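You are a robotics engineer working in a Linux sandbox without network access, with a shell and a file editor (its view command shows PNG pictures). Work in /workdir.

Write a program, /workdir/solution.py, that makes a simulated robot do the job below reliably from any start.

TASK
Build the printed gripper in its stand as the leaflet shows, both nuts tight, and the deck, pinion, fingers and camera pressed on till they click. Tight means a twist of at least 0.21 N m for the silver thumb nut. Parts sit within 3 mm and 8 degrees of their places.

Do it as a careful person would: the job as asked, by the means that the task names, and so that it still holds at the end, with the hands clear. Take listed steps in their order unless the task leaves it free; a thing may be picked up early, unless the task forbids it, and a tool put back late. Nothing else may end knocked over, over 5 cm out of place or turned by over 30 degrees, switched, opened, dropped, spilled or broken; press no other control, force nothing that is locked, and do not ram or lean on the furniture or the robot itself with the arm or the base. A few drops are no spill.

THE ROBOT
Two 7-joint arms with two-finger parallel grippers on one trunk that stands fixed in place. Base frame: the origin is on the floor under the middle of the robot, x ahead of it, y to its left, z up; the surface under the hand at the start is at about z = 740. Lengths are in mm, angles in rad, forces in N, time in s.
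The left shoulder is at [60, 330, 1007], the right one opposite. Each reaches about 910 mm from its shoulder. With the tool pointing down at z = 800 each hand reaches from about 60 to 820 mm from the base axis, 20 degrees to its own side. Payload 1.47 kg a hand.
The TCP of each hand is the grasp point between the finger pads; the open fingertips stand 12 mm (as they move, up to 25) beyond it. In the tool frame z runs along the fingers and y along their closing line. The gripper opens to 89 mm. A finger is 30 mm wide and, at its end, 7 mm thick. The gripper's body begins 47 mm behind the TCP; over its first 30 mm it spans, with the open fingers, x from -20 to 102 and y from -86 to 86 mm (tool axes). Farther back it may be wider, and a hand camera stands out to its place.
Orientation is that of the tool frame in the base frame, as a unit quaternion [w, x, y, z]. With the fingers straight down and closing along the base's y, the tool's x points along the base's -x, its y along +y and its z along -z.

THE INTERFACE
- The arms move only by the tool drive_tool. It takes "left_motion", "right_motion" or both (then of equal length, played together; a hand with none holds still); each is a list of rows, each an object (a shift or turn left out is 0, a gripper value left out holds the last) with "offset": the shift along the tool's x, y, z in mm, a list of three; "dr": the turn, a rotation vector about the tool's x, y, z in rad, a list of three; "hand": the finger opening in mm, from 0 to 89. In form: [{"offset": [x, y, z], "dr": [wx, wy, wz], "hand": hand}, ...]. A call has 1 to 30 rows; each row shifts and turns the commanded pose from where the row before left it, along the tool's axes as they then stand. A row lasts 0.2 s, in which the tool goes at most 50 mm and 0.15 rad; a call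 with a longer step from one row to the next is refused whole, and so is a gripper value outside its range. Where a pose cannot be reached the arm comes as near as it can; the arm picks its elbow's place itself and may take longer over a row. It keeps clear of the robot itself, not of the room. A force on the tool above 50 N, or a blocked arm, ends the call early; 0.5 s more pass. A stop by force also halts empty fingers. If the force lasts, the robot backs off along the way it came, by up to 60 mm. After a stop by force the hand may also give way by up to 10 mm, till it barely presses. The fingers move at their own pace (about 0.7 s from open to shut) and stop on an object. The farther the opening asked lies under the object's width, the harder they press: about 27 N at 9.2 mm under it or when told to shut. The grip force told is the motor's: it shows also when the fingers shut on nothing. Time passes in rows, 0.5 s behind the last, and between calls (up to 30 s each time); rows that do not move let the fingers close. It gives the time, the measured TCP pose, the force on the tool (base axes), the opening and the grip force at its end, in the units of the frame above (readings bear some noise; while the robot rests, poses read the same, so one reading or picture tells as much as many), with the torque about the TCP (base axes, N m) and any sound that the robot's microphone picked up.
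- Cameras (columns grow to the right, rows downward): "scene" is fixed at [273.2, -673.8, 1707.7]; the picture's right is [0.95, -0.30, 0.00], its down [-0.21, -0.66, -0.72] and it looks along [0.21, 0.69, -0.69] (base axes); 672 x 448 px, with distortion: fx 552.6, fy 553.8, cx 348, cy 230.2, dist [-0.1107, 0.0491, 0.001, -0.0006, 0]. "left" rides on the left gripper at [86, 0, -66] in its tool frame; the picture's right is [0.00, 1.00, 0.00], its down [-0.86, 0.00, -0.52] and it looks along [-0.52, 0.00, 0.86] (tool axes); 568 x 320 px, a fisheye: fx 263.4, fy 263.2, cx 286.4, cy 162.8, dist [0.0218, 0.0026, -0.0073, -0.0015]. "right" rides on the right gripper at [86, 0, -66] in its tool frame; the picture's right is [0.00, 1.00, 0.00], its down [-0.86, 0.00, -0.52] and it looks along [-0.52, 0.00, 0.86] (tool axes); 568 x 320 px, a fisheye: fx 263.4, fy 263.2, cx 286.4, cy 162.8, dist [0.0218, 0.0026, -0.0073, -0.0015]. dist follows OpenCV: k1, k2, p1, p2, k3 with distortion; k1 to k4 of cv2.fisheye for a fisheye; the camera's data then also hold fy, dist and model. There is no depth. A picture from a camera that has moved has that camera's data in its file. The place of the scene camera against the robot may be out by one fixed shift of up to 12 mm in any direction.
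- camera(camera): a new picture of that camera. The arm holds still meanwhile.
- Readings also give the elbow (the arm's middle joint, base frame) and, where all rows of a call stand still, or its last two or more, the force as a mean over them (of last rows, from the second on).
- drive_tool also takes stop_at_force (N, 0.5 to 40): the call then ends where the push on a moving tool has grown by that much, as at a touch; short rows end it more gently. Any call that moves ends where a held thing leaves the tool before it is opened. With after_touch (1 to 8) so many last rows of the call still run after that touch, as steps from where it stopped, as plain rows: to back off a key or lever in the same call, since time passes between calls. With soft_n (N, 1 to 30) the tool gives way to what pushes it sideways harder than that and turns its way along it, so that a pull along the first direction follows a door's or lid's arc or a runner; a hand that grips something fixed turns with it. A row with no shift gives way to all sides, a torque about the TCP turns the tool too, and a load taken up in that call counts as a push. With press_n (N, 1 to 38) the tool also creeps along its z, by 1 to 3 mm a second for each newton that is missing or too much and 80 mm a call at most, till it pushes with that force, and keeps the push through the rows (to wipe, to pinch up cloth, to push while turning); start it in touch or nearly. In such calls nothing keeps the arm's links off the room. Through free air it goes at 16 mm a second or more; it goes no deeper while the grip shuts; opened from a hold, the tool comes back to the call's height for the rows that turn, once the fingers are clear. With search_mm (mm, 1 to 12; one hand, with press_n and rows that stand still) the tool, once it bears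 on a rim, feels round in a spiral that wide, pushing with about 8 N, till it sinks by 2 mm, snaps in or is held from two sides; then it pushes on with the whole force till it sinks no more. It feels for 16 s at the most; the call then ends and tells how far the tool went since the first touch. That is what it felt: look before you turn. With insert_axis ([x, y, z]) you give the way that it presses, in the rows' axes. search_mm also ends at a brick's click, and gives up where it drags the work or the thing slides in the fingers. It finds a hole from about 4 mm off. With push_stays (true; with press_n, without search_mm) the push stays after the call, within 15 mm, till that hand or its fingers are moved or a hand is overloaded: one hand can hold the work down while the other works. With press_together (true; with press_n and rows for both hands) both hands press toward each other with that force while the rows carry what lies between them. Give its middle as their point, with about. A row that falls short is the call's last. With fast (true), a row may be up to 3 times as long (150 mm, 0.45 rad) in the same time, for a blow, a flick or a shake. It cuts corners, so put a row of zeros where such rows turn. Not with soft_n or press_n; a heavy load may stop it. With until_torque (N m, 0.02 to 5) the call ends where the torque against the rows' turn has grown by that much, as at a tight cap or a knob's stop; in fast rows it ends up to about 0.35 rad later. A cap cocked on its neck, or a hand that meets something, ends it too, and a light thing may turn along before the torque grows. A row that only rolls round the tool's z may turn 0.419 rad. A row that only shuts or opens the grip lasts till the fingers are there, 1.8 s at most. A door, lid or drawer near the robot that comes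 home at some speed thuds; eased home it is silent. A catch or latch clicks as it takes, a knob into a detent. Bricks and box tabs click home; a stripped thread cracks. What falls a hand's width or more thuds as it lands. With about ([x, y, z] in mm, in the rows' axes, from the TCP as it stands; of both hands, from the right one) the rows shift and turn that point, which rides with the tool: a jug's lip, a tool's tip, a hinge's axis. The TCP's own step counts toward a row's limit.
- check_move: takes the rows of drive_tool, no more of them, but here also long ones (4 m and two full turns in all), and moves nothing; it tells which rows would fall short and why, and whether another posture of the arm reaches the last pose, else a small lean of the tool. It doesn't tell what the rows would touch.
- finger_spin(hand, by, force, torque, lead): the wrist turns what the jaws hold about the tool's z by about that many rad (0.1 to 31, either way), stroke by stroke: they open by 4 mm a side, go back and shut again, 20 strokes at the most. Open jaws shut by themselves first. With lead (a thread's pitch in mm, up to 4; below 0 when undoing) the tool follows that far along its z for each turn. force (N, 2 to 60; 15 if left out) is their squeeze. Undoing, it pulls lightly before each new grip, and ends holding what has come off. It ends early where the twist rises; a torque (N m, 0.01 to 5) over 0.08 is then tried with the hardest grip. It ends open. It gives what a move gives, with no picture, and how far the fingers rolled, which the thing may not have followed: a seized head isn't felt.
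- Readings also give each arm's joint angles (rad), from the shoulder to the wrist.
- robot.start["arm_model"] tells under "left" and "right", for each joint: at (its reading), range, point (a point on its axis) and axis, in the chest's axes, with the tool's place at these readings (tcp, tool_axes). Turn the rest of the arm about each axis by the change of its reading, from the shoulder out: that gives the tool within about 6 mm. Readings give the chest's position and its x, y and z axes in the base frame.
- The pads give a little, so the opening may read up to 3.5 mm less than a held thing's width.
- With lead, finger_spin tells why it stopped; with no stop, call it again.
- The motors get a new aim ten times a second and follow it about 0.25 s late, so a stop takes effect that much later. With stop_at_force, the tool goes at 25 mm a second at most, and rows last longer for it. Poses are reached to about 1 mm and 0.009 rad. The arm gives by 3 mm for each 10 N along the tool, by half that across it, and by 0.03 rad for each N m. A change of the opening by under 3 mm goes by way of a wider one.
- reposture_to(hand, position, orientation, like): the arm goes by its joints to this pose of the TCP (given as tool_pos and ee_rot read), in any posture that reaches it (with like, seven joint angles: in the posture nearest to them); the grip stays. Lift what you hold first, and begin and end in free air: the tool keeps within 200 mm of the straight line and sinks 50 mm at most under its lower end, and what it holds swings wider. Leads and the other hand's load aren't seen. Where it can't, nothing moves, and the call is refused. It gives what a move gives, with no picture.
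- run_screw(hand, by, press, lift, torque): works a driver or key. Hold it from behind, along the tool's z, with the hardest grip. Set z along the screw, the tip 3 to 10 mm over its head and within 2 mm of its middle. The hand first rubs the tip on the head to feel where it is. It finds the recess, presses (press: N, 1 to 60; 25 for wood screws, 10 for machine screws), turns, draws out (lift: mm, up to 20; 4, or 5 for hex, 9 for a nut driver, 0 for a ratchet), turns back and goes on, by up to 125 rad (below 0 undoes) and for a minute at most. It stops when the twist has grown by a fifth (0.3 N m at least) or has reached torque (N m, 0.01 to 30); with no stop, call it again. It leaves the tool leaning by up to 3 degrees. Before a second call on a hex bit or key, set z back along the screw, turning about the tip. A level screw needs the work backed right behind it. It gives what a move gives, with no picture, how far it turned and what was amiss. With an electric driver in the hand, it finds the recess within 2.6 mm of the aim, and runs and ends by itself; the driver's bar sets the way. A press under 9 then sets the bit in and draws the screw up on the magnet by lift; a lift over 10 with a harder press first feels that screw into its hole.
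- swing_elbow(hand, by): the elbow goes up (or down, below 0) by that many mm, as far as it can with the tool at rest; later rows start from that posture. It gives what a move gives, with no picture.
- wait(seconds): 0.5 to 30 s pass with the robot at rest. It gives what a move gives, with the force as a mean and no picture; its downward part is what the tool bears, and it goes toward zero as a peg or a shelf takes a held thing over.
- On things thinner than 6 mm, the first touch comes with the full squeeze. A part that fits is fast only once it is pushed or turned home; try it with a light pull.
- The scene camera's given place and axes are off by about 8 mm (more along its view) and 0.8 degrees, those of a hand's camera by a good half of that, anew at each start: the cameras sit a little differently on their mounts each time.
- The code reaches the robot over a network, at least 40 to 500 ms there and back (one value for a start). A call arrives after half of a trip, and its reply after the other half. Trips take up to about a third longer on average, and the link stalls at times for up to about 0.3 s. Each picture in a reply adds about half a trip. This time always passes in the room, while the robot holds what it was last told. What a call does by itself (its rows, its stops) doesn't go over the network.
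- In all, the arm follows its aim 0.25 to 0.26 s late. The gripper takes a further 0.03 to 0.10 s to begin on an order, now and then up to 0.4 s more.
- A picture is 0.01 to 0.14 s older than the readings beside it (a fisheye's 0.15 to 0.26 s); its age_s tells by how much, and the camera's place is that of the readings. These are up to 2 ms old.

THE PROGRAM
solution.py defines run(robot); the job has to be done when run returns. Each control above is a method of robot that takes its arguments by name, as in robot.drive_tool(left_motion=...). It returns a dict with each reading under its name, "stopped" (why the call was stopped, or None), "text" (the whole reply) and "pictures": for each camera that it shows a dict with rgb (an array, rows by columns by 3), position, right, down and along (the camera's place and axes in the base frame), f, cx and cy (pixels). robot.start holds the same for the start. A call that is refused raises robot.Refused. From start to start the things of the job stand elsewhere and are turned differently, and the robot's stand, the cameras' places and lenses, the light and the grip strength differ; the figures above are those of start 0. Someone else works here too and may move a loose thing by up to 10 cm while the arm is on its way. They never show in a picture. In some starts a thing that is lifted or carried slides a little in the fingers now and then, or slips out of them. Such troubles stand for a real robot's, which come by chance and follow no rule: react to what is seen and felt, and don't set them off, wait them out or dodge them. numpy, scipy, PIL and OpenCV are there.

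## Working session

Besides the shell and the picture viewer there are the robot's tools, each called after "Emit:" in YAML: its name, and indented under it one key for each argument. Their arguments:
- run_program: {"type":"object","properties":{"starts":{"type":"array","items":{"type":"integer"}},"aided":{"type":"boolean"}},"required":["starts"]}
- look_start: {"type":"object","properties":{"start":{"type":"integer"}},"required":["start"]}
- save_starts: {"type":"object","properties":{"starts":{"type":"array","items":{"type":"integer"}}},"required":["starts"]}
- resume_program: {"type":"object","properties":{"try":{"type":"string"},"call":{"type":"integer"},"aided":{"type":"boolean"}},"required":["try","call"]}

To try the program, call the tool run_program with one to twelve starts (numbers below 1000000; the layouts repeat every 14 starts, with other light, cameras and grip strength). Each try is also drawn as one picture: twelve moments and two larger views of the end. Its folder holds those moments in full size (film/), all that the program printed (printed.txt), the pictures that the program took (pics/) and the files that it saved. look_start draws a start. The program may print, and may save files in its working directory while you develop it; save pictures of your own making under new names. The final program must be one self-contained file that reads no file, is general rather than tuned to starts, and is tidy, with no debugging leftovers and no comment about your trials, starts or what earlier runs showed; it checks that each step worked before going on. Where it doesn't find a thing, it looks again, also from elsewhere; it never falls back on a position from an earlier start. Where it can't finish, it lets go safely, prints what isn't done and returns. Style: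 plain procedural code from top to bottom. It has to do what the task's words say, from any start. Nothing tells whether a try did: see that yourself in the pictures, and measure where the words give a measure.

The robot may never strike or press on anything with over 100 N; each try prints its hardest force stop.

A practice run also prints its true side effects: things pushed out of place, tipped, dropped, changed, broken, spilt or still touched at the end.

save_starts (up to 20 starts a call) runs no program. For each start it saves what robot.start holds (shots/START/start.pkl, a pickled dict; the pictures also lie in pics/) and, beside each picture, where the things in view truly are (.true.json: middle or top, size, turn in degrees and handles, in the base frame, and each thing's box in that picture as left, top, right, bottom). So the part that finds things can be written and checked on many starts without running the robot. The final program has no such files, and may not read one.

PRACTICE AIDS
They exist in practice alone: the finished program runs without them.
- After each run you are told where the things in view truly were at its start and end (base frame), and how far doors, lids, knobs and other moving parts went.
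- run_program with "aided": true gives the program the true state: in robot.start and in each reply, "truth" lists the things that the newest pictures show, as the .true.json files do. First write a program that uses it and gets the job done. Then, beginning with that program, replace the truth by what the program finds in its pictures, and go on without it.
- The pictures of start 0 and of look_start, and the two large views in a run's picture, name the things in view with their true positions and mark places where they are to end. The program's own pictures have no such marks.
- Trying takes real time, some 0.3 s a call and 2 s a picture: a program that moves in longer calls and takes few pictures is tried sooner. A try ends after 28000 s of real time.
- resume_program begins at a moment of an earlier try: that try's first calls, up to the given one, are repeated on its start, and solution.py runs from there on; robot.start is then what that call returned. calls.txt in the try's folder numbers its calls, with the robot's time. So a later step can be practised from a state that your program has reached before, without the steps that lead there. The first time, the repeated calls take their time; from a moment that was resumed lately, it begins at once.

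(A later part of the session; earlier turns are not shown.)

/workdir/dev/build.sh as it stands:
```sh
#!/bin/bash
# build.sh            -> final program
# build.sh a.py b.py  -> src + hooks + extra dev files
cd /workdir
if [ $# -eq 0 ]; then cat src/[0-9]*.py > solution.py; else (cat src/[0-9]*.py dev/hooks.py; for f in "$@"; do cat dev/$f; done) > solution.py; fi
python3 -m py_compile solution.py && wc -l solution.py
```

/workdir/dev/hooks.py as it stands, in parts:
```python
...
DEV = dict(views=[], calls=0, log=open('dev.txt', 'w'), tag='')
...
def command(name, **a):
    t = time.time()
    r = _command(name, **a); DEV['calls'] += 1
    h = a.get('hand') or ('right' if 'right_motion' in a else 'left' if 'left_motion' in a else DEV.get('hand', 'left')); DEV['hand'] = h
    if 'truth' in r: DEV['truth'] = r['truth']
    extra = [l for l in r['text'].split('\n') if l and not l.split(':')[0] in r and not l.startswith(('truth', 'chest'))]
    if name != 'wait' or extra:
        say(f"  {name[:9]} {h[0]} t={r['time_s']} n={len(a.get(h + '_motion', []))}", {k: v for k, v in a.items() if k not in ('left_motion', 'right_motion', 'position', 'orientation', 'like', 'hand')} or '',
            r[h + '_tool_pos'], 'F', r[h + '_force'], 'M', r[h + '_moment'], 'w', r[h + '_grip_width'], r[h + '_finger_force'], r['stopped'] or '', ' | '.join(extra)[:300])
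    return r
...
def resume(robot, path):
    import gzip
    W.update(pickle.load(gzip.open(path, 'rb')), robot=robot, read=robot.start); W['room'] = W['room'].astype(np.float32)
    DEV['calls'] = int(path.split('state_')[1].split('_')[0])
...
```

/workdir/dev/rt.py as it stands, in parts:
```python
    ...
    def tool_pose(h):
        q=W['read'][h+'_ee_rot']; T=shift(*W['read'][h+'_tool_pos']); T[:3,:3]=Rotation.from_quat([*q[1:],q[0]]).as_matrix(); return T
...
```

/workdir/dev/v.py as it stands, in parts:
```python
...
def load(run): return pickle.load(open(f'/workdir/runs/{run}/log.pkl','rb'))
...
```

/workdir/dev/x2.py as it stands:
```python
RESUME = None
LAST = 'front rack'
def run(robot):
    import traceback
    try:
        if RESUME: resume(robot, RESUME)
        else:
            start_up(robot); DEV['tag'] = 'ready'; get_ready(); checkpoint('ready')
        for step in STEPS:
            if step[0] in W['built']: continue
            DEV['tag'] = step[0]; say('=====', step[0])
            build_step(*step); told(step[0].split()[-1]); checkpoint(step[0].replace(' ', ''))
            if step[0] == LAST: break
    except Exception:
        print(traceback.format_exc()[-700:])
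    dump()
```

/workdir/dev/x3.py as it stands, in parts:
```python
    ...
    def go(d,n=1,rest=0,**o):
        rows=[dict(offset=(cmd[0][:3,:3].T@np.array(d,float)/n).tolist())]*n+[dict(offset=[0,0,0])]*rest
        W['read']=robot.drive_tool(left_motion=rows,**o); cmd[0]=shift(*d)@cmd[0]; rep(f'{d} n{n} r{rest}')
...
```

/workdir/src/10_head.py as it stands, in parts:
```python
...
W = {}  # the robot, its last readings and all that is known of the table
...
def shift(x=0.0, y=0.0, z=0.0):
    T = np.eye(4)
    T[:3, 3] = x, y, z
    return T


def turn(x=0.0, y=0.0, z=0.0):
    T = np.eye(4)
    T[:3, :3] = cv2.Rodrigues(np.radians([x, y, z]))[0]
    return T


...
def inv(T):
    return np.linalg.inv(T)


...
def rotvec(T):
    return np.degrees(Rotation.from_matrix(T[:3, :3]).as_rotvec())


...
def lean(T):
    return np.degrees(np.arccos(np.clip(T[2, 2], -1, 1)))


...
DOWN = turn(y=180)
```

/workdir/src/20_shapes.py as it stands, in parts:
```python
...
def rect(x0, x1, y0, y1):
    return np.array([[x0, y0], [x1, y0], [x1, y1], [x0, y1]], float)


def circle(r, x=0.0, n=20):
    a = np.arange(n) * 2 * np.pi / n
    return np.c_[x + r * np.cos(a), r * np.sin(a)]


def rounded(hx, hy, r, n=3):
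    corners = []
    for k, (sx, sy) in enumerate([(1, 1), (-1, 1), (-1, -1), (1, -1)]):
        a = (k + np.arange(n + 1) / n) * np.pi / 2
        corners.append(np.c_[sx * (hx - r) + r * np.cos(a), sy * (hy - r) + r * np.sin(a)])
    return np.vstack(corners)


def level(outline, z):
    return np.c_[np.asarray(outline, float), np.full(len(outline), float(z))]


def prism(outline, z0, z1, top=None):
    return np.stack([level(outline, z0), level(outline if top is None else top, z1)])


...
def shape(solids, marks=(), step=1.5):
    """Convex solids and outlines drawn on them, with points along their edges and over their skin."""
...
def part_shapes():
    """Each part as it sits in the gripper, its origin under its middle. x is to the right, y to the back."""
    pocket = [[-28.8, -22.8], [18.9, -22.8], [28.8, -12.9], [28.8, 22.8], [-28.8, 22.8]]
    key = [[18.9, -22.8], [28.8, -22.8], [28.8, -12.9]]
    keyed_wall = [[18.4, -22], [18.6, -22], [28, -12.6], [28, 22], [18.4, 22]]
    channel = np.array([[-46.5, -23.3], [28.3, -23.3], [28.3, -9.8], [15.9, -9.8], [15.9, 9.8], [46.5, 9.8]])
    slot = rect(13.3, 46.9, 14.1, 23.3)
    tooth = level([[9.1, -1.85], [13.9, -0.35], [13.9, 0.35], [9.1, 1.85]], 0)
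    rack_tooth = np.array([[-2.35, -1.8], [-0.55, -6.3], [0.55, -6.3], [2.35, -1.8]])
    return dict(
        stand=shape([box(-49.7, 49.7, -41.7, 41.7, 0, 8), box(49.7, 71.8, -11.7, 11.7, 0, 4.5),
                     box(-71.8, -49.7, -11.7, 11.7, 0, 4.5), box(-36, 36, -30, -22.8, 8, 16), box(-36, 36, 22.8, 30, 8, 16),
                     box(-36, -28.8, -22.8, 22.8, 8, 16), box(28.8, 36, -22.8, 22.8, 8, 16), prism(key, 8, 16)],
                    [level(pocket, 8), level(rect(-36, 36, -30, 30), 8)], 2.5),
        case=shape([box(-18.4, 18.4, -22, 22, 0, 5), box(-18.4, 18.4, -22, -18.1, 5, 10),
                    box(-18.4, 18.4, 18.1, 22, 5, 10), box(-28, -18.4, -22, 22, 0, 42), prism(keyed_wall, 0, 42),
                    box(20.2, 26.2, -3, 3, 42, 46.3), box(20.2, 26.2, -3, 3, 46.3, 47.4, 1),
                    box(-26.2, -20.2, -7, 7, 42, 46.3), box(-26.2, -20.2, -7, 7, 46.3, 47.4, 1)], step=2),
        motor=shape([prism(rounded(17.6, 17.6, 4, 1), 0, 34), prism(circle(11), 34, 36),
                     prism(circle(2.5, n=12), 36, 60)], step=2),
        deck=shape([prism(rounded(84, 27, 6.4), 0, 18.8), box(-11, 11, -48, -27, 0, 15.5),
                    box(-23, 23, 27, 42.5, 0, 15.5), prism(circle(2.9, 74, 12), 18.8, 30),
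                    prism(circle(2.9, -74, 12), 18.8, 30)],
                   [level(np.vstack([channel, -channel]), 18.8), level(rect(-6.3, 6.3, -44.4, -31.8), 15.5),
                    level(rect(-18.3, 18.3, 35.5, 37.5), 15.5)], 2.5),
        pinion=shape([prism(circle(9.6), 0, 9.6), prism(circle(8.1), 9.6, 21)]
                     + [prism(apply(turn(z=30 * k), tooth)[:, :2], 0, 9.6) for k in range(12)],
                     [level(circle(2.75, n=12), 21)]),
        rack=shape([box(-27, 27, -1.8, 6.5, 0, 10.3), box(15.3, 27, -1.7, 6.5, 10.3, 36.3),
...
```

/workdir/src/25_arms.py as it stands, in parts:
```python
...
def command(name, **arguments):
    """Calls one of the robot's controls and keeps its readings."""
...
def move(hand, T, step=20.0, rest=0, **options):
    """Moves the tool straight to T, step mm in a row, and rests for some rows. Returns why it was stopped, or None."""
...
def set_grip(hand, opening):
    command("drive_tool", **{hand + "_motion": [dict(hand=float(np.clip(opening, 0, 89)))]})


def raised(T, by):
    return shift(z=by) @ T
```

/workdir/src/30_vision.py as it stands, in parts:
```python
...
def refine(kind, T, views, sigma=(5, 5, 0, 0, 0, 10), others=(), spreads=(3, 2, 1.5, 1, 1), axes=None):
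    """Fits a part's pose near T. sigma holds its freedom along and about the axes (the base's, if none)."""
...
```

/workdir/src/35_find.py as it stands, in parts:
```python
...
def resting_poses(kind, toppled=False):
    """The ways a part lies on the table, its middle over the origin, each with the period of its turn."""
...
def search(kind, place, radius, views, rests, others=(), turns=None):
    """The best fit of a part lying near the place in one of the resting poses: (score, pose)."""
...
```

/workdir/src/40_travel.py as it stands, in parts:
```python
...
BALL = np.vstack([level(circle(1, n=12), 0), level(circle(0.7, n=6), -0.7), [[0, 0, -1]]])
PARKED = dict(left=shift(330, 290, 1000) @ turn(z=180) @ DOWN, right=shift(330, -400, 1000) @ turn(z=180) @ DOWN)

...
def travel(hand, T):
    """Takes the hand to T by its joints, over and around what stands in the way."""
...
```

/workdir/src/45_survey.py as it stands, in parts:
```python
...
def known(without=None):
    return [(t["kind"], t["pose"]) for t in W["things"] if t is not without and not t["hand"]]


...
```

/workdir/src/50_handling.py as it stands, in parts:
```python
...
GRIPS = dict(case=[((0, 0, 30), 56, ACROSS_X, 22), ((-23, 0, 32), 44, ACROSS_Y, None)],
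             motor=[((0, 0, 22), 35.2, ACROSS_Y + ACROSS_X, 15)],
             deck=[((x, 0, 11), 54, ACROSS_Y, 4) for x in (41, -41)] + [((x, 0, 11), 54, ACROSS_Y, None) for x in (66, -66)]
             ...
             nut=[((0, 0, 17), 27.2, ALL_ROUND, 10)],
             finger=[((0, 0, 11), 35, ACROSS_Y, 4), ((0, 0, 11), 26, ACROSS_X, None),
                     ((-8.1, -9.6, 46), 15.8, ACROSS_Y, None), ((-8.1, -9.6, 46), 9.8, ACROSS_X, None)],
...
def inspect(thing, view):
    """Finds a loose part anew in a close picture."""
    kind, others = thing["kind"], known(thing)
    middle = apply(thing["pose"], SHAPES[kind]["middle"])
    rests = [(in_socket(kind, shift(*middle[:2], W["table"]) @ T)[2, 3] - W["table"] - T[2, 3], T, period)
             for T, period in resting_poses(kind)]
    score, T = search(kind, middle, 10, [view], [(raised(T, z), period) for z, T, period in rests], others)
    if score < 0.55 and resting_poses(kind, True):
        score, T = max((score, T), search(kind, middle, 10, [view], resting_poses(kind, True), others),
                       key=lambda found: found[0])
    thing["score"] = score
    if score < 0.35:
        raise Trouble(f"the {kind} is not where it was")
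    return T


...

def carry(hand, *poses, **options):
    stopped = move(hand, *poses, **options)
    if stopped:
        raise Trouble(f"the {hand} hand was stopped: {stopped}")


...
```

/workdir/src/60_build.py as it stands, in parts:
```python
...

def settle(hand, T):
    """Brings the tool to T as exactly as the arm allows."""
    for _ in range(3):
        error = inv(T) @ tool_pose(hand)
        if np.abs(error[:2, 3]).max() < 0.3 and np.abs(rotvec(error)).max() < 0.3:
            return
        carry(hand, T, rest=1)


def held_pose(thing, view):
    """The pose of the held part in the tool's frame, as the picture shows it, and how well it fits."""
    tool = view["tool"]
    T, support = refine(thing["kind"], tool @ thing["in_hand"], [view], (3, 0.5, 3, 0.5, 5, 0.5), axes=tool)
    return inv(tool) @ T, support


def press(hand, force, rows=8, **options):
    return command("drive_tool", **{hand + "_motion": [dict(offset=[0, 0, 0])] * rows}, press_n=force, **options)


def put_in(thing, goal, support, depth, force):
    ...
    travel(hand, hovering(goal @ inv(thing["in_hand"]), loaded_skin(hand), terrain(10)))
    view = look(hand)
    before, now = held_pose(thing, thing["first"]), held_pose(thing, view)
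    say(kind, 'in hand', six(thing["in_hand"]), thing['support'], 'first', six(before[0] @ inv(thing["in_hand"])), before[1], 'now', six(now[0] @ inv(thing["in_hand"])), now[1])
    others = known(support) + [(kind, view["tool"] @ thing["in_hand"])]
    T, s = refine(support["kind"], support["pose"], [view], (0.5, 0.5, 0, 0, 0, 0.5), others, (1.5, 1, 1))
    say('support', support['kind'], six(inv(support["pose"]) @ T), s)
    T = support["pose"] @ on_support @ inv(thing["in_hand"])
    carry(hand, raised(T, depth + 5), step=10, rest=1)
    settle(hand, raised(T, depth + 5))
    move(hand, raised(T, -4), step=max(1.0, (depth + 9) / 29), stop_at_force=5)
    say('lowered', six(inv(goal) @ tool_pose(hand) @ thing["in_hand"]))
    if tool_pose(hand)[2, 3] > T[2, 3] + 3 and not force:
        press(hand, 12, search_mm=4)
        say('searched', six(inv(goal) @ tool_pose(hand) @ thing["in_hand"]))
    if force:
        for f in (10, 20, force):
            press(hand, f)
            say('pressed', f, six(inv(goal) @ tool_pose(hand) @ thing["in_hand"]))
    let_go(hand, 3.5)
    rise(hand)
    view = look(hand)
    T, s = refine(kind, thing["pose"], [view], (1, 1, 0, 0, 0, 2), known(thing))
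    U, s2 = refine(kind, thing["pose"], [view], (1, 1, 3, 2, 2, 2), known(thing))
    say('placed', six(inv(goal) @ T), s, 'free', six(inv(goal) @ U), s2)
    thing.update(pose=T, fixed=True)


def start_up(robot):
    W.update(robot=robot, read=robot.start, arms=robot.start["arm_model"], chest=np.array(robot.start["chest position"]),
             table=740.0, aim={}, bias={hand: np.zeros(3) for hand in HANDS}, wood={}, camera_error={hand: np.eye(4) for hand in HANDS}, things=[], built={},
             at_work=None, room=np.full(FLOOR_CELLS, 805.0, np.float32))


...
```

View /workdir/tmp/o.png

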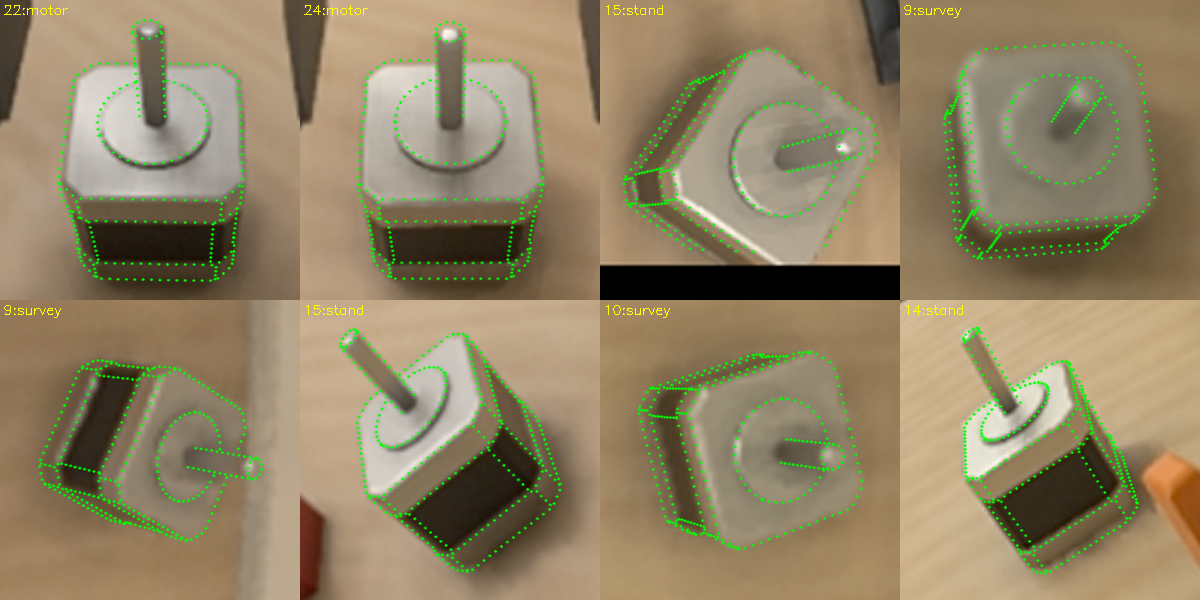

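```bash
cd /workdir; python3 - <<'E'
p='src/20_shapes.py'; s=open(p).read()
a=s.index('        motor=shape('); b=s.index('        deck=shape(')
s=s[:a]+'''        motor=shape([prism(motor, 0.6, 33.7), prism(circle(11), 33.7, 36), prism(circle(2.45, n=12), 36, 59.7)],
                    [level(motor, 9.3), level(motor, 25.8)], 2),
'''+s[b:]
s=s.replace('''    slot = rect(''','''    motor = rounded(17.35, 17.35, 3.8, 1)
    slot = rect(''').replace("prism(motor, 0.6, 33.7)","prism(motor, 0, 33.7)")
open(p,'w').write(s)
p='src/50_handling.py'; s=open(p).read()
s=s.replace('''    if score < 0.55 and resting_poses(kind, True):
        score, T = max((score, T), search(kind, middle, 10, [view], resting_poses(kind, True), others),
                       key=lambda found: found[0])
''','''    if score < 0.55 and resting_poses(kind, True):
        lying = search(kind, middle, 10, [view], resting_poses(kind, True), others)
        score, T = lying if lying[0] > score + (0.1 if lean(thing["pose"]) < 5 else 0) else (score, T)
''').replace('''def carry(hand, *poses, **options):
    stopped = move(hand, *poses, **options)''','''def carry(hand, T, **options):
    stopped = move(hand, T, **options)''').replace('35.2, ACROSS','35, ACROSS')
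open(p,'w').write(s)
p='src/60_build.py'; s=open(p).read()
a=s.index('def settle'); b=s.index('def held_pose'); s=s[:a]+s[b:]
s=s.replace('''def press(hand, force, rows=8, **options):
''','''def press(hand, force, rows=8, **options):
    W["aim"].pop(hand, None)
''')
s=s.replace('''    carry(hand, raised(T, depth + 5), step=10, rest=1)
    settle(hand, raised(T, depth + 5))
''','''    carry(hand, raised(T, depth + 5), step=10)
''')
s=s.replace('''    T, s = refine(kind, thing["pose"], [view], (1, 1, 0, 0, 0, 2), known(thing))
    U, s2 = refine(kind, thing["pose"], [view], (1, 1, 3, 2, 2, 2), known(thing))
''','''    T, s = refine(kind, goal, [view], (1, 1, 0, 0, 0, 2), known(thing))
    U, s2 = refine(kind, raised(goal, thing["pose"][2, 3] - goal[2, 3]), [view], (1, 1, 3, 2, 2, 2), known(thing))
''')
open(p,'w').write(s)
p='dev/hooks.py'; s=open(p).read()
s=s.replace("    W.update(pickle.load(gzip.open(path, 'rb')), robot","    start_up(robot); W.update(pickle.load(gzip.open(path, 'rb')), robot")
s=s.replace("r['stopped'] or ''","(r['stopped'] or '').replace('the force on the tool changed by as much as was asked', 'TOUCH').split('; the commanded')[0].replace('stopped in ', '').replace(' (left hand)', '')")
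open(p,'w').write(s)
E
cat > dev/go.sh <<'E'
#!/bin/bash
# go.sh LAST [run checkpointname]  -> builds the dev program; prints the call to resume at
cd /workdir
R=None
if [ -n "$2" ]; then f=$(ls runs/$2/state_*_$3.pkl.gz | tail -1); R="'/workdir/$f'"; echo "resume $2 call $(basename $f | cut -d_ -f2)"; fi
sed -i "s|^RESUME = .*|RESUME = $R|; s|^LAST = .*|LAST = '$1'|" dev/x2.py
dev/build.sh x2.py
E
chmod +x dev/go.sh; dev/go.sh "front rack" 006_start3 ready
```

```text
resume 006_start3 call 50
1314 solution.py
```

Emit:
resume_program:
  try: "006_start3"
  call: 50
  aided: true

```text
start 3: the program ran to its end; ended at 209 s after 68 calls; force stops 0; side effects: gr deck is still touched; picture: runs/008_start3/film.png
truly, at the start (base frame, mm): motor case middle [478.0, -11.0, 764.0], turned -84.0 degrees; stepper motor middle [599.0, -37.0, 770.0], turned -49.0 degrees; deck cover middle [782.0, 93.0, 756.0], turned -90.0 degrees; camera mast middle [761.0, -113.0, 773.0], turned -112.0 degrees; driver board middle [677.0, -9.0, 746.0], turned 172.0 degrees; toothed rack middle [503.0, 385.0, 759.0], turned -58.0 degrees; rubber tip middle [526.0, 82.0, 752.0], turned 95.0 degrees; toothed rack middle [396.0, 202.0, 759.0], turned 173.0 degrees; rubber tip middle [698.0, 89.0, 752.0], turned 5.0 degrees; slide deck middle [733.0, 333.0, 755.0], turned -112.0 degrees; pinion middle [438.0, 339.0, 751.0], turned 173.0 degrees; wrist camera middle [763.0, -239.0, 753.0], turned -26.0 degrees; gripper finger middle [626.0, -117.0, 769.0], turned -153.0 degrees; silver thumb nut middle [468.0, 179.0, 751.0], turned -130.0 degrees; gripper finger middle [492.0, 286.0, 769.0], turned 176.0 degrees; silver thumb nut middle [664.0, -183.0,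 751.0], turned -66.0 degrees
truly, at the end (base frame, mm): stepper motor middle [606.0, 140.0, 783.0], turned 0.0 degrees; deck cover middle [782.0, 93.0, 756.0], turned -90.0 degrees; camera mast middle [761.0, -113.0, 773.0], turned -112.0 degrees; driver board middle [677.0, -9.0, 746.0], turned 172.0 degrees; rubber tip middle [526.0, 82.0, 752.0], turned 95.0 degrees; toothed rack middle [396.0, 202.0, 759.0], turned 173.0 degrees; rubber tip middle [698.0, 89.0, 752.0], turned 5.0 degrees; slide deck middle [603.0, 140.0, 805.0], turned -90.0 degrees; wrist camera middle [763.0, -239.0, 753.0], turned -26.0 degrees; gripper finger middle [626.0, -117.0, 769.0], turned -153.0 degrees; silver thumb nut middle [468.0, 179.0, 751.0], turned -130.0 degrees; gripper finger middle [492.0, 286.0, 769.0], turned 176.0 degrees; silver thumb nut middle [664.0, -183.0, 751.0], turned -66.0 degrees; cover rest middle [782.0, 93.0, 747.0], turned -90.0 degrees; parts block middle [773.0, -85.0, 746.0], turned -112.0 degrees; brown mailer left front ear middle [486.0, -484.0, 741.0], turned to -0.0 degrees (shut 90.0, open 0.0)
truly, parts that move: brown mailer left front ear turns from 90 (shut) to 0 (open) degrees: -0 at the start, -0 to -0 on the way, -0 at the end
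ent call last):
  File "solution.py", line 1310, in run
    build_step(*step); told(step[0].split()[-1]); checkpoint(step[0].replace(' ', ''))
    ~~~~~~~~~~^^^^^^^
  File "solution.py", line 1247, in build_step
    thing, goal = pick_up(name.split()[-1], support["pose"] @ offset)
                  ~~~~~~~^^^^^^^^^^^^^^^^^^^^^^^^^^^^^^^^^^^^^^^^^^^^
  File "solution.py", line 1188, in pick_up
    if take(thing, plan):
       ~~~~^^^^^^^^^^^^^
  File "solution.py", line 1078, in take
    travel(hand, plan["above"])
    ~~~~~~^^^^^^^^^^^^^^^^^^^^^
  File "solution.py", line 757, in travel
    raise Trouble(f"the {hand} hand has no clear way")
<run_path>.Trouble: the left hand has no clear way
```

```bash
cd /workdir; cut -c1-330 runs/008_start3/dev.txt | grep -v reposture
```

```text
[50] ===== case
[51]   drive_too l t=80.7 n=1  [330.3, 290.5, 1000.3] F [0.5, 0.3, 0.0] M [-0.01, 0.01, 0.01] w 67.9 0.1  
[55]   picture 0:case
[55] inspect case 0.56 [478.  -10.3 740.3   0.    0.  -84.5] moved 0.4
[56]   drive_too l t=89.4 n=1  [477.0, -10.8, 823.7] F [-0.4, 0.0, -0.5] M [0.0, -0.02, 0.02] w 67.9 0.0  
[57]   drive_too l t=92.3 n=11 {'stop_at_force': 8} [477.6, -11.7, 784.7] F [0.4, 0.2, 0.6] M [-0.01, 0.02, -0.01] w 67.9 0.2  
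[58]   drive_too l t=93.5 n=1  [477.6, -11.8, 784.9] F [0.1, -0.6, 0.2] M [0.03, 0.02, -0.01] w 55.8 26.0  
[60]   picture 1:case
[61]   drive_too l t=96.3 n=3  [478.2, -11.7, 811.2] F [-0.2, -0.2, -0.4] M [0.0, 0.01, -0.03] w 55.8 25.1  
[65]   picture 2:case
[65] case in hand [ -0.28   0.19  45.37 126.46 127.83   0.1 ] 0.5473203438676589 first [ 0.22  0.12 -0.58  0.31  0.28  0.08] 0.6146526897722262 now [ 0.18  0.09 -0.59  0.34  0.53 -0.02] 0.6789939585297611
[65] support stand [-0.04 -0.2  -0.    0.    0.   -0.05] 0.7037681510261048
[66]   drive_too l t=103.2 n=2  [605.2, 140.0, 806.8] F [-0.2, 0.3, 0.0] M [0.0, 0.01, 0.01] w 55.8 25.8  
[67]   drive_too l t=106.6 n=18 {'stop_at_force': 5} [604.9, 140.1, 798.7] F [-0.9, 0.2, -0.2] M [-0.01, 0.02, -0.04] w 55.8 24.8 row 14: TOUCH 
[67] lowered [ 0.22 -0.11  5.74  0.17 -0.09  0.23]
[68]   drive_too l t=124.2 n=8 {'press_n': 12, 'search_mm': 4} [605.3, 141.0, 793.0] F [-4.5, -8.2, 10.0] M [-0.13, 0.15, -0.47] w 55.8 25.3  
[68] searched [-0.04  0.3   0.04  0.17 -0.89  0.23]
[69]   drive_too l t=125.7 n=1  [605.3, 140.9, 793.0] F [0.3, -0.3, 0.6] M [0.0, 0.04, 0.03] w 63.1 0.0  
[70]   drive_too l t=127.4 n=5  [604.7, 149.3, 826.5] F [-0.4, 0.2, -0.7] M [-0.01, -0.02, -0.01] w 63.1 0.1  
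[72]   picture 3:case
[72] placed [-0.23 -0.39 -0.    0.    0.   -0.3 ] 0.6605456390739319 free [-0.24  0.2   0.55  0.3  -0.22  0.02] 0.6986111191039363
[72]    truth case [ 0.6 -0.4 31.7] yaw -0.0 tilt 0 [748.0, 796.0]
[72] CHECKPOINT case
[72] ===== motor
[73]   drive_too l t=132.1 n=1  [604.8, 149.1, 826.5] F [0.6, -1.5, 0.7] M [-0.02, 0.0, 0.02] w 46.9 0.1  
[77]   picture 4:motor
[77] inspect motor 0.63 [599.2 -35.9 740.3   0.    0.   41.1] moved 0.7
[78]   drive_too l t=138.1 n=1  [598.3, -37.1, 814.9] F [0.1, -0.4, -0.5] M [-0.05, 0.04, 0.01] w 46.9 0.0  
[79]   drive_too l t=140.6 n=9 {'stop_at_force': 8} [598.2, -37.7, 780.5] F [-0.2, 0.9, -0.6] M [-0.02, -0.02, -0.01] w 46.9 0.2  
[80]   drive_too l t=141.7 n=1  [598.6, -36.7, 780.5] F [-0.1, 1.0, 0.5] M [0.03, 0.02, 0.0] w 34.8 26.1  
[82]   picture 5:motor
[83]   drive_too l t=144.6 n=3  [598.8, -36.4, 806.9] F [0.9, 0.7, -1.4] M [0.01, -0.03, 0.02] w 34.8 26.2  
[87]   picture 6:motor
[87] motor in hand [  -0.1     0.25   41.   -179.86   -1.06    0.06] 0.6721609553197411 first [ 0.23 -0.04 -0.31  0.04  0.07 -0.  ] 0.6753181331690106 now [ 0.58 -0.1  -0.76  0.21  0.29 -0.14] 0.7496379595016395
[87] support case [-0.18  0.21 -0.    0.    0.   -0.09] 0.6714156516537069
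[88]   drive_too l t=150.2 n=2  [603.9, 141.0, 840.5] F [0.3, -0.4, -1.4] M [0.01, -0.01, -0.01] w 34.8 26.2  
[89]   drive_too l t=156.8 n=30 {'stop_at_force': 5} [604.5, 140.2, 793.4] F [-0.1, -0.2, -0.2] M [-0.01, 0.0, -0.02] w 34.8 25.4 row 29: TOUCH 
[89] lowered [-0.22 -0.11  0.26 -0.03 -0.04 -0.04]
[90]   drive_too l t=158.0 n=1  [604.5, 140.2, 793.4] F [0.9, -0.1, 0.7] M [0.0, 0.0, -0.02] w 42.1 0.2  
[91]   drive_too l t=159.5 n=4  [605.1, 140.2, 831.5] F [0.1, -0.4, -0.5] M [0.03, 0.0, 0.0] w 42.1 0.0  
[93]   picture 7:motor
[93] placed [ 0.47 -0.06 -0.   -0.   -0.   -0.4 ] 0.6191610973262955 free [-1.   -0.26  0.75 -0.19  1.06  0.27] 0.7167855683601349
[93]    truth motor [ 1.6 -0.4 42.7] yaw 90.0 tilt 0 [753.0, 813.0]
[93] CHECKPOINT motor
[93] ===== deck
[94]   drive_too l t=166.5 n=1  [605.2, 140.1, 831.5] F [0.8, -0.1, -0.5] M [0.01, -0.01, 0.01] w 66.4 0.2  
[98]   picture 8:deck
[98] inspect deck 0.68 [ 736.   333.1  740.3   -0.    -0.  -112. ] moved 0.6
[99]   drive_too l t=173.4 n=1  [719.6, 294.0, 795.4] F [0.4, 0.1, -0.2] M [0.0, 0.01, 0.03] w 66.4 0.1  
[100]   drive_too l t=175.7 n=8 {'stop_at_force': 8} [720.4, 295.2, 765.3] F [0.0, 0.5, -0.8] M [-0.01, 0.0, -0.01] w 66.4 0.0  
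[101]   drive_too l t=176.8 n=1  [720.3, 294.9, 765.4] F [-0.4, -0.5, -1.0] M [-0.11, 0.04, 0.01] w 54.2 26.3  
[103]   picture 9:deck
[104]   drive_too l t=179.9 n=3  [719.4, 295.8, 791.0] F [-0.4, -0.3, -1.8] M [-0.03, 0.03, -0.02] w 54.2 26.3  
[108]   picture 10:deck
[108] deck in hand [  40.15    0.1    26.04   -0.2  -180.      0.13] 0.6429228926617746 first [ 0.06  0.02 -0.02  0.17 -0.17 -0.03] 0.66412174742969 now [ 0.01  0.01  0.03  0.18 -0.17  0.04] 0.6632613969311322
[108] support case [-0. -0.  0. -0. -0. -0.] 0.0
[109]   drive_too l t=187.3 n=3  [605.8, 101.6, 826.4] F [0.1, -0.8, -0.6] M [-0.01, -0.03, 0.0] w 54.2 25.9  
[110]   drive_too l t=190.2 n=16 {'stop_at_force': 5} [605.1, 100.6, 821.5] F [-0.6, -0.3, 0.2] M [0.06, 0.02, 0.05] w 54.2 25.9 row 11: TOUCH 
[110] lowered [-0.47  0.32  6.37 -0.16  0.57  0.2 ]
[111]   drive_too l t=192.5 n=8 {'press_n': 10} [605.7, 100.6, 814.5] F [-3.0, 1.7, 7.1] M [0.41, 0.14, 0.15] w 54.2 25.5  
[111] pressed 10 [-0.44  0.91 -0.68  0.08  0.49  0.36]
[112]   drive_too l t=194.8 n=8 {'press_n': 20} [605.4, 99.2, 813.7] F [-8.5, 1.5, 18.4] M [0.25, 0.33, 0.27] w 54.2 26.1  
[112] pressed 20 [ 1.04  0.62 -1.6   0.08  0.33  0.36]
[113]   drive_too l t=197.1 n=8 {'press_n': 30} [605.5, 93.4, 806.8] F [-10.3, -2.8, 22.4] M [0.17, 0.39, 0.32] w 54.2 25.9  
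[113] pressed 30 [ 7.06  0.97 -8.84  0.08 -0.16  0.03]
[114]   drive_too l t=199.4 n=1  [605.2, 93.5, 806.8] F [0.2, 0.9, 0.1] M [-0.03, -0.03, 0.0] w 60.5 0.0  
[115]   drive_too l t=201.0 n=4  [606.0, 100.1, 823.0] F [-0.4, -0.5, 0.4] M [-0.01, -0.03, 0.01] w 60.5 0.1  
[117]   picture 11:deck
[117] placed [ 0.34  0.42  0.   -0.   -0.    0.37] 0.6782080909536591 free [-0.25 -0.09 -8.21 -0.34 -0.54  0.17] 0.327519888862038
[117]    truth deck [ 1.6 -2.4 64.7] yaw -0.0 tilt 0 [790.0, 820.0]
[117] CHECKPOINT deck
[117] ===== pinion
[118]   drive_too l t=209.1 n=1  [605.5, 100.0, 824.0] F [-2.0, 0.5, 2.1] M [0.02, 0.01, 0.02] w 53.8 27.5  
```

View /workdir/runs/008_start3/film.png

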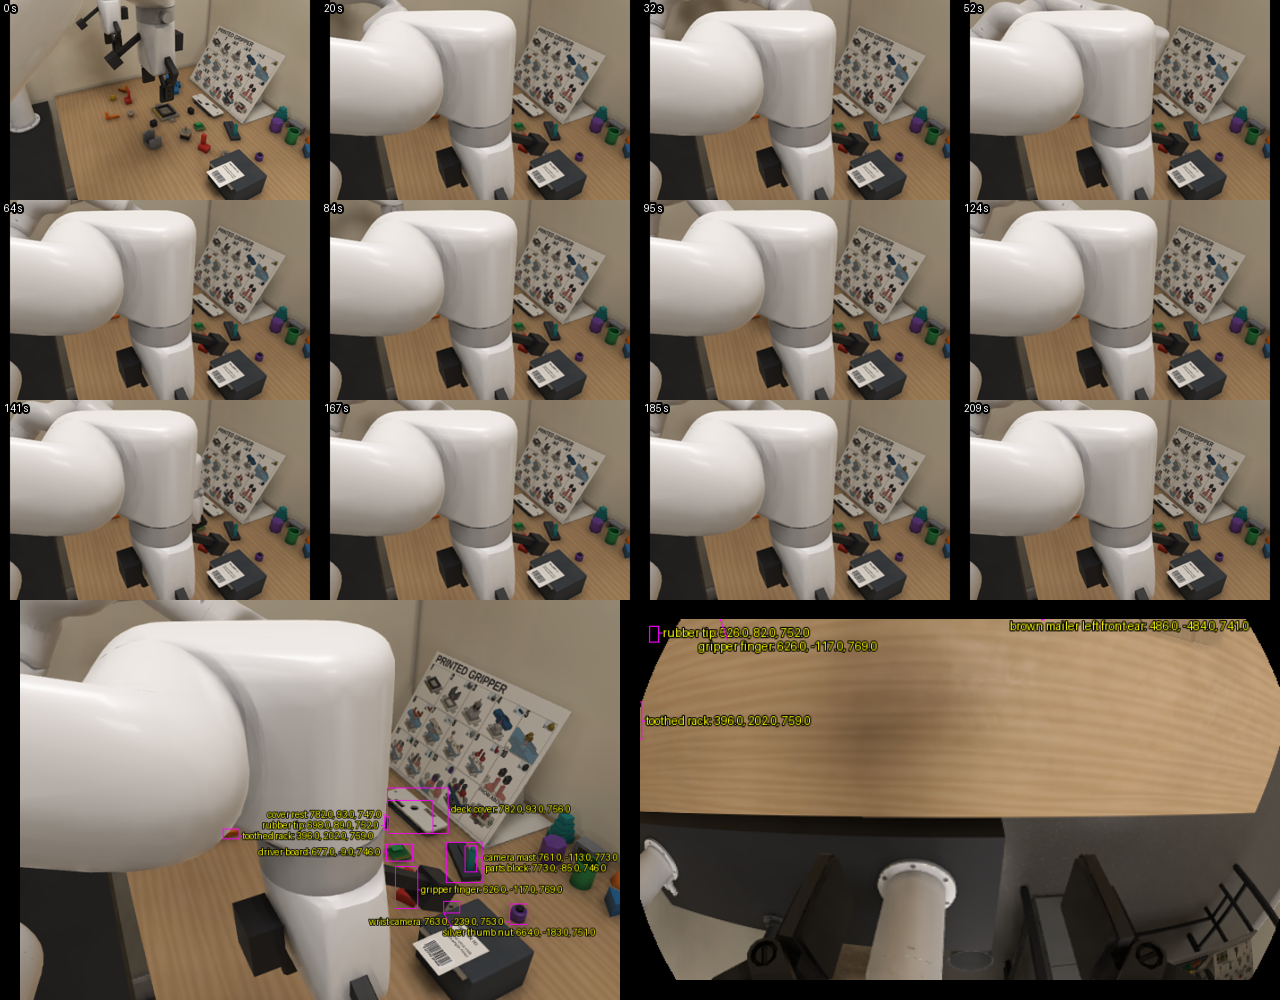

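```bash
cd /workdir; sed -i 's/right=shift(330, -400, 1000)/right=shift(260, -370, 930)/' src/40_travel.py; cat > dev/x3.py <<'E'
def run(robot):
    start_up(robot)
    W['at_work']='right'
    T=shift(605,141,830)@turn(z=180)@DOWN
    set_grip('left',0)
    travel('left',T)
    def rep(tag):
        r=W['read']; extra=[l for l in r['text'].split('\n') if l and not l.split(':')[0] in r and not l.startswith(('truth', 'chest'))]
        print(tag.ljust(14), r['time_s'], r['left_tool_pos'], rotvec(tool_pose('left')@inv(T)).round(1), 'F',r['left_force'],'M',r['left_moment'], (r['stopped'] or '')[:40], extra or '', [k for k in r if k not in robot.start], file=DEV['log'])
    def go(tag,d,n=1,rest=0,**o):
        rows=[dict(offset=(T[:3,:3].T@np.array(d,float)/n).tolist())]*n+[dict(offset=[0,0,0])]*rest
        W['read']=robot.drive_tool(left_motion=rows,**o); rep(tag)
    go('down',(0,0,-45),5)
    go('touch',(0,0,-20),20,stop_at_force=5); print(W['read']['stopped'],file=DEV['log'])
    go('zero',(0,0,0),3)
    for k in range(4): go('plain 2',(0,0,-2),2,3)
    go('up',(0,0,18),4)
    for f in (10,30):
        travel('left',raised(T,-48))
        go('touch',(0,0,-20),20,stop_at_force=5)
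        go(f'press {f}',(0,0,0),8,press_n=f)
        W['read']=robot.wait(seconds=1); rep('wait')
        go(f'press {f}',(0,0,0),16,press_n=f)
        go('zero',(0,0,0),3)
        go('tiny',(0,0,.1),1,3)
        go('up20',(0,0,20),4)
    travel('left',raised(T,-48))
    go('touch',(0,0,-20),20,stop_at_force=5)
    go('search',(0,0,0),8,press_n=12,search_mm=3); print(W['read']['text'][:600],file=DEV['log'])
    go('up20',(0,0,20),4)
    travel('left',raised(T,-48))
    go('touch25',(0,0,-25),25,stop_at_force=25)
    go('up20',(0,0,20),4)
E
dev/build.sh x3.py
```

```text
1331 solution.py
```

Emit:
run_program:
  starts: [3]
  aided: true

```text
start 3: the program crashed; ended at 26 s after 12 calls; force stops 0; side effects: none; picture: runs/009_start3/film.png
truly, at the start (base frame, mm): motor case middle [478.0, -11.0, 764.0], turned -84.0 degrees; stepper motor middle [599.0, -37.0, 770.0], turned -49.0 degrees; deck cover middle [782.0, 93.0, 756.0], turned -90.0 degrees; camera mast middle [761.0, -113.0, 773.0], turned -112.0 degrees; driver board middle [677.0, -9.0, 746.0], turned 172.0 degrees; toothed rack middle [503.0, 385.0, 759.0], turned -58.0 degrees; rubber tip middle [526.0, 82.0, 752.0], turned 95.0 degrees; toothed rack middle [396.0, 202.0, 759.0], turned 173.0 degrees; rubber tip middle [698.0, 89.0, 752.0], turned 5.0 degrees; slide deck middle [733.0, 333.0, 755.0], turned -112.0 degrees; pinion middle [438.0, 339.0, 751.0], turned 173.0 degrees; wrist camera middle [763.0, -239.0, 753.0], turned -26.0 degrees; gripper finger middle [626.0, -117.0, 769.0], turned -153.0 degrees; silver thumb nut middle [468.0, 179.0, 751.0], turned -130.0 degrees; gripper finger middle [492.0, 286.0, 769.0], turned 176.0 degrees; silver thumb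 nut middle [664.0, -183.0, 751.0], turned -66.0 degrees
truly, at the end (base frame, mm): motor case middle [478.0, -11.0, 764.0], turned -84.0 degrees; stepper motor middle [599.0, -37.0, 770.0], turned -49.0 degrees; deck cover middle [782.0, 93.0, 756.0], turned -90.0 degrees; camera mast middle [761.0, -113.0, 773.0], turned -112.0 degrees; driver board middle [677.0, -9.0, 746.0], turned 172.0 degrees; toothed rack middle [503.0, 385.0, 759.0], turned -58.0 degrees; rubber tip middle [526.0, 82.0, 752.0], turned 95.0 degrees; toothed rack middle [396.0, 202.0, 759.0], turned 173.0 degrees; rubber tip middle [698.0, 89.0, 752.0], turned 5.0 degrees; slide deck middle [733.0, 333.0, 755.0], turned -112.0 degrees; pinion middle [438.0, 339.0, 751.0], turned 173.0 degrees; wrist camera middle [763.0, -239.0, 753.0], turned -26.0 degrees; gripper finger middle [626.0, -117.0, 769.0], turned -153.0 degrees; silver thumb nut middle [468.0, 179.0, 751.0], turned -130.0 degrees; gripper finger middle [492.0, 286.0, 769.0], turned 176.0 degrees; silver thumb nut middle [664.0, -183.0, 751.0], turned -66.0 degrees
Traceback (most recent call last):
  File "solution.py", line 1317, in run
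    travel('left',raised(T,-48))
    ~~~~~~^^^^^^^^^^^^^^^^^^^^^^
  File "solution.py", line 757, in travel
    raise Trouble(f"the {hand} hand has no clear way")
<run_path>.Trouble: the left hand has no clear way
```

```bash
cd /workdir; cut -c1-260 runs/009_start3/dev.txt
```

```text
[1]   drive_too l t=1.5 n=1  [428.2, 175.4, 1054.0] F [-0.2, 0.5, -0.1] M [0.0, 0.03, 0.03] w 0.0 19.9  
[2]   reposture r t=5.0 n=0  [259.9, -370.1, 930.0] F [0.3, 0.4, 0.2] M [-0.01, 0.03, 0.01] w 88.8 0.0  
[3]   reposture l t=9.6 n=0  [605.1, 141.3, 910.4] F [-0.1, 0.8, -1.1] M [0.0, 0.01, -0.02] w 0.0 19.7  
[4]   reposture l t=10.7 n=0  [605.7, 141.1, 830.3] F [-0.3, 0.3, -0.6] M [-0.01, 0.01, 0.01] w 0.0 20.1  
down           12.4 [603.2, 140.9, 785.3] [-0.  -0.1 -0.1] F [0.1, 0.1, -0.1] M [0.02, -0.02, 0.0]   ["left joints allow a turn about the tool's z of"]
touch          16.1 [605.2, 141.0, 772.5] [-0.  -0.1 -0.1] F [-0.3, -0.9, 0.6] M [-0.03, 0.05, 0.03] stopped in row 15 (left hand): the force  ["left joints allow a turn about the tool's z of", 'stopped in row 15 (left hand)']
stopped in row 15 (left hand): the force on the tool changed by as much as was asked; the commanded pose now lies on the row's line, as far along as the tool got
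zero           17.4 [605.2, 141.0, 772.5] [-0.  -0.2 -0.1] F [-0.5, -0.4, -0.1] M [0.01, 0.03, 0.01]   ['left_mean force', 'right_mean force', "left joints allow a turn about the tool's z of"]
plain 2        19.2 [605.0, 141.1, 772.4] [-0.  -0.1 -0.1] F [-1.7, 0.1, 3.9] M [0.01, 0.09, 0.02]   ['left_mean force', 'right_mean force', "left joints allow a turn about the tool's z of"]
plain 2        20.9 [605.0, 141.1, 772.4] [-0.  -0.1 -0.1] F [-2.9, 1.0, 8.7] M [0.07, 0.14, 0.01]   ['left_mean force', 'right_mean force', "left joints allow a turn about the tool's z of"]
plain 2        22.6 [605.0, 141.1, 772.4] [-0.  -0.1 -0.1] F [-4.2, 1.3, 8.7] M [0.05, 0.2, -0.04]   ['left_mean force', 'right_mean force', "left joints allow a turn about the tool's z of"]
plain 2        24.3 [605.0, 141.1, 772.4] [-0.  -0.  -0.1] F [-7.6, 3.7, 15.0] M [0.0, 0.2, -0.04]   ['left_mean force', 'right_mean force', "left joints allow a turn about the tool's z of"]
up             25.8 [604.9, 140.9, 781.5] [-0.  -0.2 -0.1] F [-0.2, 1.2, -0.7] M [0.0, -0.03, 0.01]   ["left joints allow a turn about the tool's z of"]
```

```bash
cd /workdir; sed -i "s/    W\['at_work'\]='right'/    W['at_work']='right'; W['room'][480:530,660:720]=700/; s/, \[k for k in r if k not in robot.start\]/, r.get('left_mean force','')/; /plain 2/d; /go('up',/d; s/go('zero',(0,0,0),3)\$/go('zero',(0,0,0),3)/" dev/x3.py; sed -i "s/    go('down',(0,0,-45),5)/    W['room'][:]=700; grown_room.cache_clear(); go('down',(0,0,-45),5)/" dev/x3.py; dev/build.sh x3.py
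```

```text
1329 solution.py
```

Emit:
run_program:
  starts: [3]
  aided: true

```text
start 3: the program ran to its end; ended at 83 s after 30 calls; force stops 0; side effects: none; picture: runs/010_start3/film.png
truly, at the start (base frame, mm): motor case middle [478.0, -11.0, 764.0], turned -84.0 degrees; stepper motor middle [599.0, -37.0, 770.0], turned -49.0 degrees; deck cover middle [782.0, 93.0, 756.0], turned -90.0 degrees; camera mast middle [761.0, -113.0, 773.0], turned -112.0 degrees; driver board middle [677.0, -9.0, 746.0], turned 172.0 degrees; toothed rack middle [503.0, 385.0, 759.0], turned -58.0 degrees; rubber tip middle [526.0, 82.0, 752.0], turned 95.0 degrees; toothed rack middle [396.0, 202.0, 759.0], turned 173.0 degrees; rubber tip middle [698.0, 89.0, 752.0], turned 5.0 degrees; slide deck middle [733.0, 333.0, 755.0], turned -112.0 degrees; pinion middle [438.0, 339.0, 751.0], turned 173.0 degrees; wrist camera middle [763.0, -239.0, 753.0], turned -26.0 degrees; gripper finger middle [626.0, -117.0, 769.0], turned -153.0 degrees; silver thumb nut middle [468.0, 179.0, 751.0], turned -130.0 degrees; gripper finger middle [492.0, 286.0, 769.0], turned 176.0 degrees; silver thumb nut middle [664.0, -183.0, 751.0], turned -66.0 degrees
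truly, at the end (base frame, mm): motor case middle [478.0, -11.0, 764.0], turned -84.0 degrees; stepper motor middle [599.0, -37.0, 770.0], turned -49.0 degrees; deck cover middle [782.0, 93.0, 756.0], turned -90.0 degrees; camera mast middle [761.0, -113.0, 773.0], turned -112.0 degrees; driver board middle [677.0, -9.0, 746.0], turned 172.0 degrees; toothed rack middle [503.0, 385.0, 759.0], turned -58.0 degrees; rubber tip middle [526.0, 82.0, 752.0], turned 95.0 degrees; toothed rack middle [396.0, 202.0, 759.0], turned 173.0 degrees; rubber tip middle [698.0, 89.0, 752.0], turned 5.0 degrees; slide deck middle [733.0, 333.0, 755.0], turned -112.0 degrees; pinion middle [438.0, 339.0, 751.0], turned 173.0 degrees; wrist camera middle [763.0, -239.0, 753.0], turned -26.0 degrees; gripper finger middle [626.0, -117.0, 769.0], turned -153.0 degrees; silver thumb nut middle [468.0, 179.0, 751.0], turned -130.0 degrees; gripper finger middle [492.0, 286.0, 769.0], turned 176.0 degrees; silver thumb nut middle [664.0, -183.0, 751.0], turned -66.0 degrees
```

```bash
cd /workdir; tail -n +7 runs/010_start3/dev.txt | grep -v "^left_\|^right_" | cut -c1-220
```

```text
stopped in row 17 (left hand): the force on the tool changed by as much as was asked; the commanded pose now lies on the row's line, as far along as the tool got
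zero           17.8 [605.1, 140.5, 772.5] [-0.1  0.1 -0.1] F [0.1, 1.8, 0.6] M [0.01, 0.02, -0.04]   [-0.01, 0.33, 0.39]
[5]   reposture l t=18.8 n=0  [604.6, 140.9, 781.8] F [0.0, -0.1, 0.7] M [-0.03, 0.0, -0.04] w 0.0 20.3  
touch          22.4 [605.6, 141.0, 772.4] [-0.1  0.1 -0.1] F [0.8, -0.1, 0.9] M [-0.02, 0.01, -0.01] stopped in row 14 (left hand): the force  
press 10       24.7 [606.1, 140.7, 772.3] [-0. -0.  0.] F [-5.2, 3.9, 10.0] M [0.09, 0.1, -0.02]   [-4.82, 2.5, 9.42]
wait           26.4 [606.1, 140.7, 772.3] [-0. -0.  0.] F [-6.9, 1.7, 10.6] M [0.11, 0.1, 0.02]   [-5.41, 2.84, 10.64]
press 10       30.3 [606.2, 140.4, 772.3] [-0.1 -0.   0. ] F [-3.3, 1.4, 10.0] M [0.04, 0.12, 0.0]   [-4.8, 2.57, 9.84]
zero           31.6 [606.2, 140.4, 772.3] [-0.1 -0.   0. ] F [-3.2, 2.5, 9.7] M [0.07, 0.12, -0.04]   [-3.09, 1.95, 9.82]
tiny           33.1 [606.5, 140.4, 772.3] [-0.1 -0.  -0.1] F [-4.8, 1.7, 8.8] M [0.05, 0.06, 0.01]   [-4.82, 1.61, 8.79]
up20           34.6 [605.8, 140.7, 786.0] [-0.1  0.1 -0.1] F [-0.3, 0.3, 0.1] M [0.0, 0.02, -0.01]   
[6]   reposture l t=35.6 n=0  [604.6, 141.3, 781.9] F [1.1, 0.2, 0.1] M [0.02, 0.0, -0.02] w 0.0 20.3  
touch          39.2 [605.9, 140.6, 772.3] [-0.1  0.1 -0.1] F [-0.8, 0.5, 0.7] M [-0.01, 0.02, 0.04] stopped in row 15 (left hand): the force  
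press 30       41.6 [606.0, 140.6, 772.2] [-0.1 -0.  -0.1] F [-13.9, 5.2, 29.9] M [0.13, 0.35, -0.02]   [-12.49, 4.54, 25.43]
wait           43.3 [606.0, 140.6, 772.2] [-0.1 -0.  -0.1] F [-14.4, 4.9, 30.2] M [0.13, 0.4, 0.03]   [-14.34, 5.11, 29.54]
press 30       47.2 [606.0, 140.6, 772.2] [-0.1 -0.  -0.1] F [-16.3, 5.5, 31.1] M [0.13, 0.37, -0.04]   [-15.04, 5.39, 30.13]
zero           48.5 [606.0, 140.6, 772.2] [-0.1 -0.  -0.1] F [-16.8, 5.2, 31.1] M [0.13, 0.42, 0.0]   [-15.75, 5.57, 31.35]
tiny           50.0 [606.3, 140.5, 772.2] [-0.1 -0.1 -0.1] F [-11.7, 4.6, 27.6] M [0.13, 0.42, -0.09]   [-11.23, 4.92, 28.14]
up20           51.5 [605.1, 140.9, 775.0] [-0.1  0.2 -0.1] F [-0.9, 0.2, 0.2] M [-0.01, 0.02, -0.01]   
[7]   reposture l t=52.5 n=0  [605.1, 140.9, 781.6] F [0.2, 0.6, 0.6] M [0.0, -0.01, 0.03] w 0.0 20.2  
touch          56.1 [605.5, 140.5, 772.5] [-0.1  0.1 -0.1] F [-0.7, 0.3, 0.3] M [-0.02, 0.0, 0.01] stopped in row 15 (left hand): the force  
search         73.5 [608.1, 144.0, 772.3] [-0.3 -0.  -1.1] F [-2.5, -3.3, 6.5] M [-0.1, 0.05, -0.02]   [-0.76, -0.6, 7.96]
time_s: 73.5
up20           75.0 [608.9, 148.6, 789.6] [ 0.1 -0.2 -0.1] F [0.4, 0.6, -0.2] M [0.04, -0.03, -0.02]   
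[8]   reposture l t=76.0 n=0  [605.1, 140.5, 781.7] F [0.4, 0.4, -0.1] M [0.05, 0.02, -0.02] w 0.0 19.8  
touch25        81.6 [605.6, 141.0, 772.3] [ 0.1 -0.1 -0.1] F [-0.3, 0.5, 1.2] M [-0.01, -0.04, 0.0] stopped in row 25 (left hand): the force  
up20           83.1 [604.5, 140.0, 791.3] [ 0.1 -0.2 -0.1] F [0.9, -0.1, 0.4] M [-0.03, 0.02, 0.03]   
```

```bash
cd /workdir; python3 - <<'E'
s=open('dev/x3.py').read()
s=s[:s.index("    for f in (10,30)")]
s+='''    r=np.array([545,-189,0])/577; t=np.array([189,545,0])/577; z=np.array([0,0,1.])
    def g(tag,d,**o):
        go(tag,d[0]*r+d[1]*t+d[2]*z,2,4,**o); F=np.array(W['read']['left_mean force']); print('      rtz',d,np.array([F@r,F@t,F@z]),file=DEV['log'])
    for d in ((0,0,-10),(-2,0,0),(-2,0,0),(-2,0,0),(0,0,-4),(-2,0,0),(0,2,0),(0,2,0),(0,-4,0),(0,-4,0),(0,4,0),(4,0,0)): g('',d)
    def relax():
        P=tool_pose('left'); command('reposture_to',hand='left',position=P[:3,3].tolist(),orientation=W['read']['left_ee_rot'],like=W['read']['left_joint angles'])
    relax(); g('zero',(0,0,0)); go('up',(0,0,8),2)
    go('touch',(0,0,-20),20,stop_at_force=5)
    try: go('soft',(0,0,0),16,press_n=25,soft_n=2)
    except Exception as e: print(e,file=DEV['log'])
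    relax(); go('up',(0,0,8),2); go('touch',(0,0,-20),20,stop_at_force=5)
    a=T[:3,:3].T@(-z-.5*r); go('axis',(0,0,0),16,press_n=25,insert_axis=(a/np.linalg.norm(a)).tolist())
    relax(); go('up',(0,0,18),2)
'''
open('dev/x3.py','w').write(s)
E
dev/build.sh x3.py
```

```text
1326 solution.py
```

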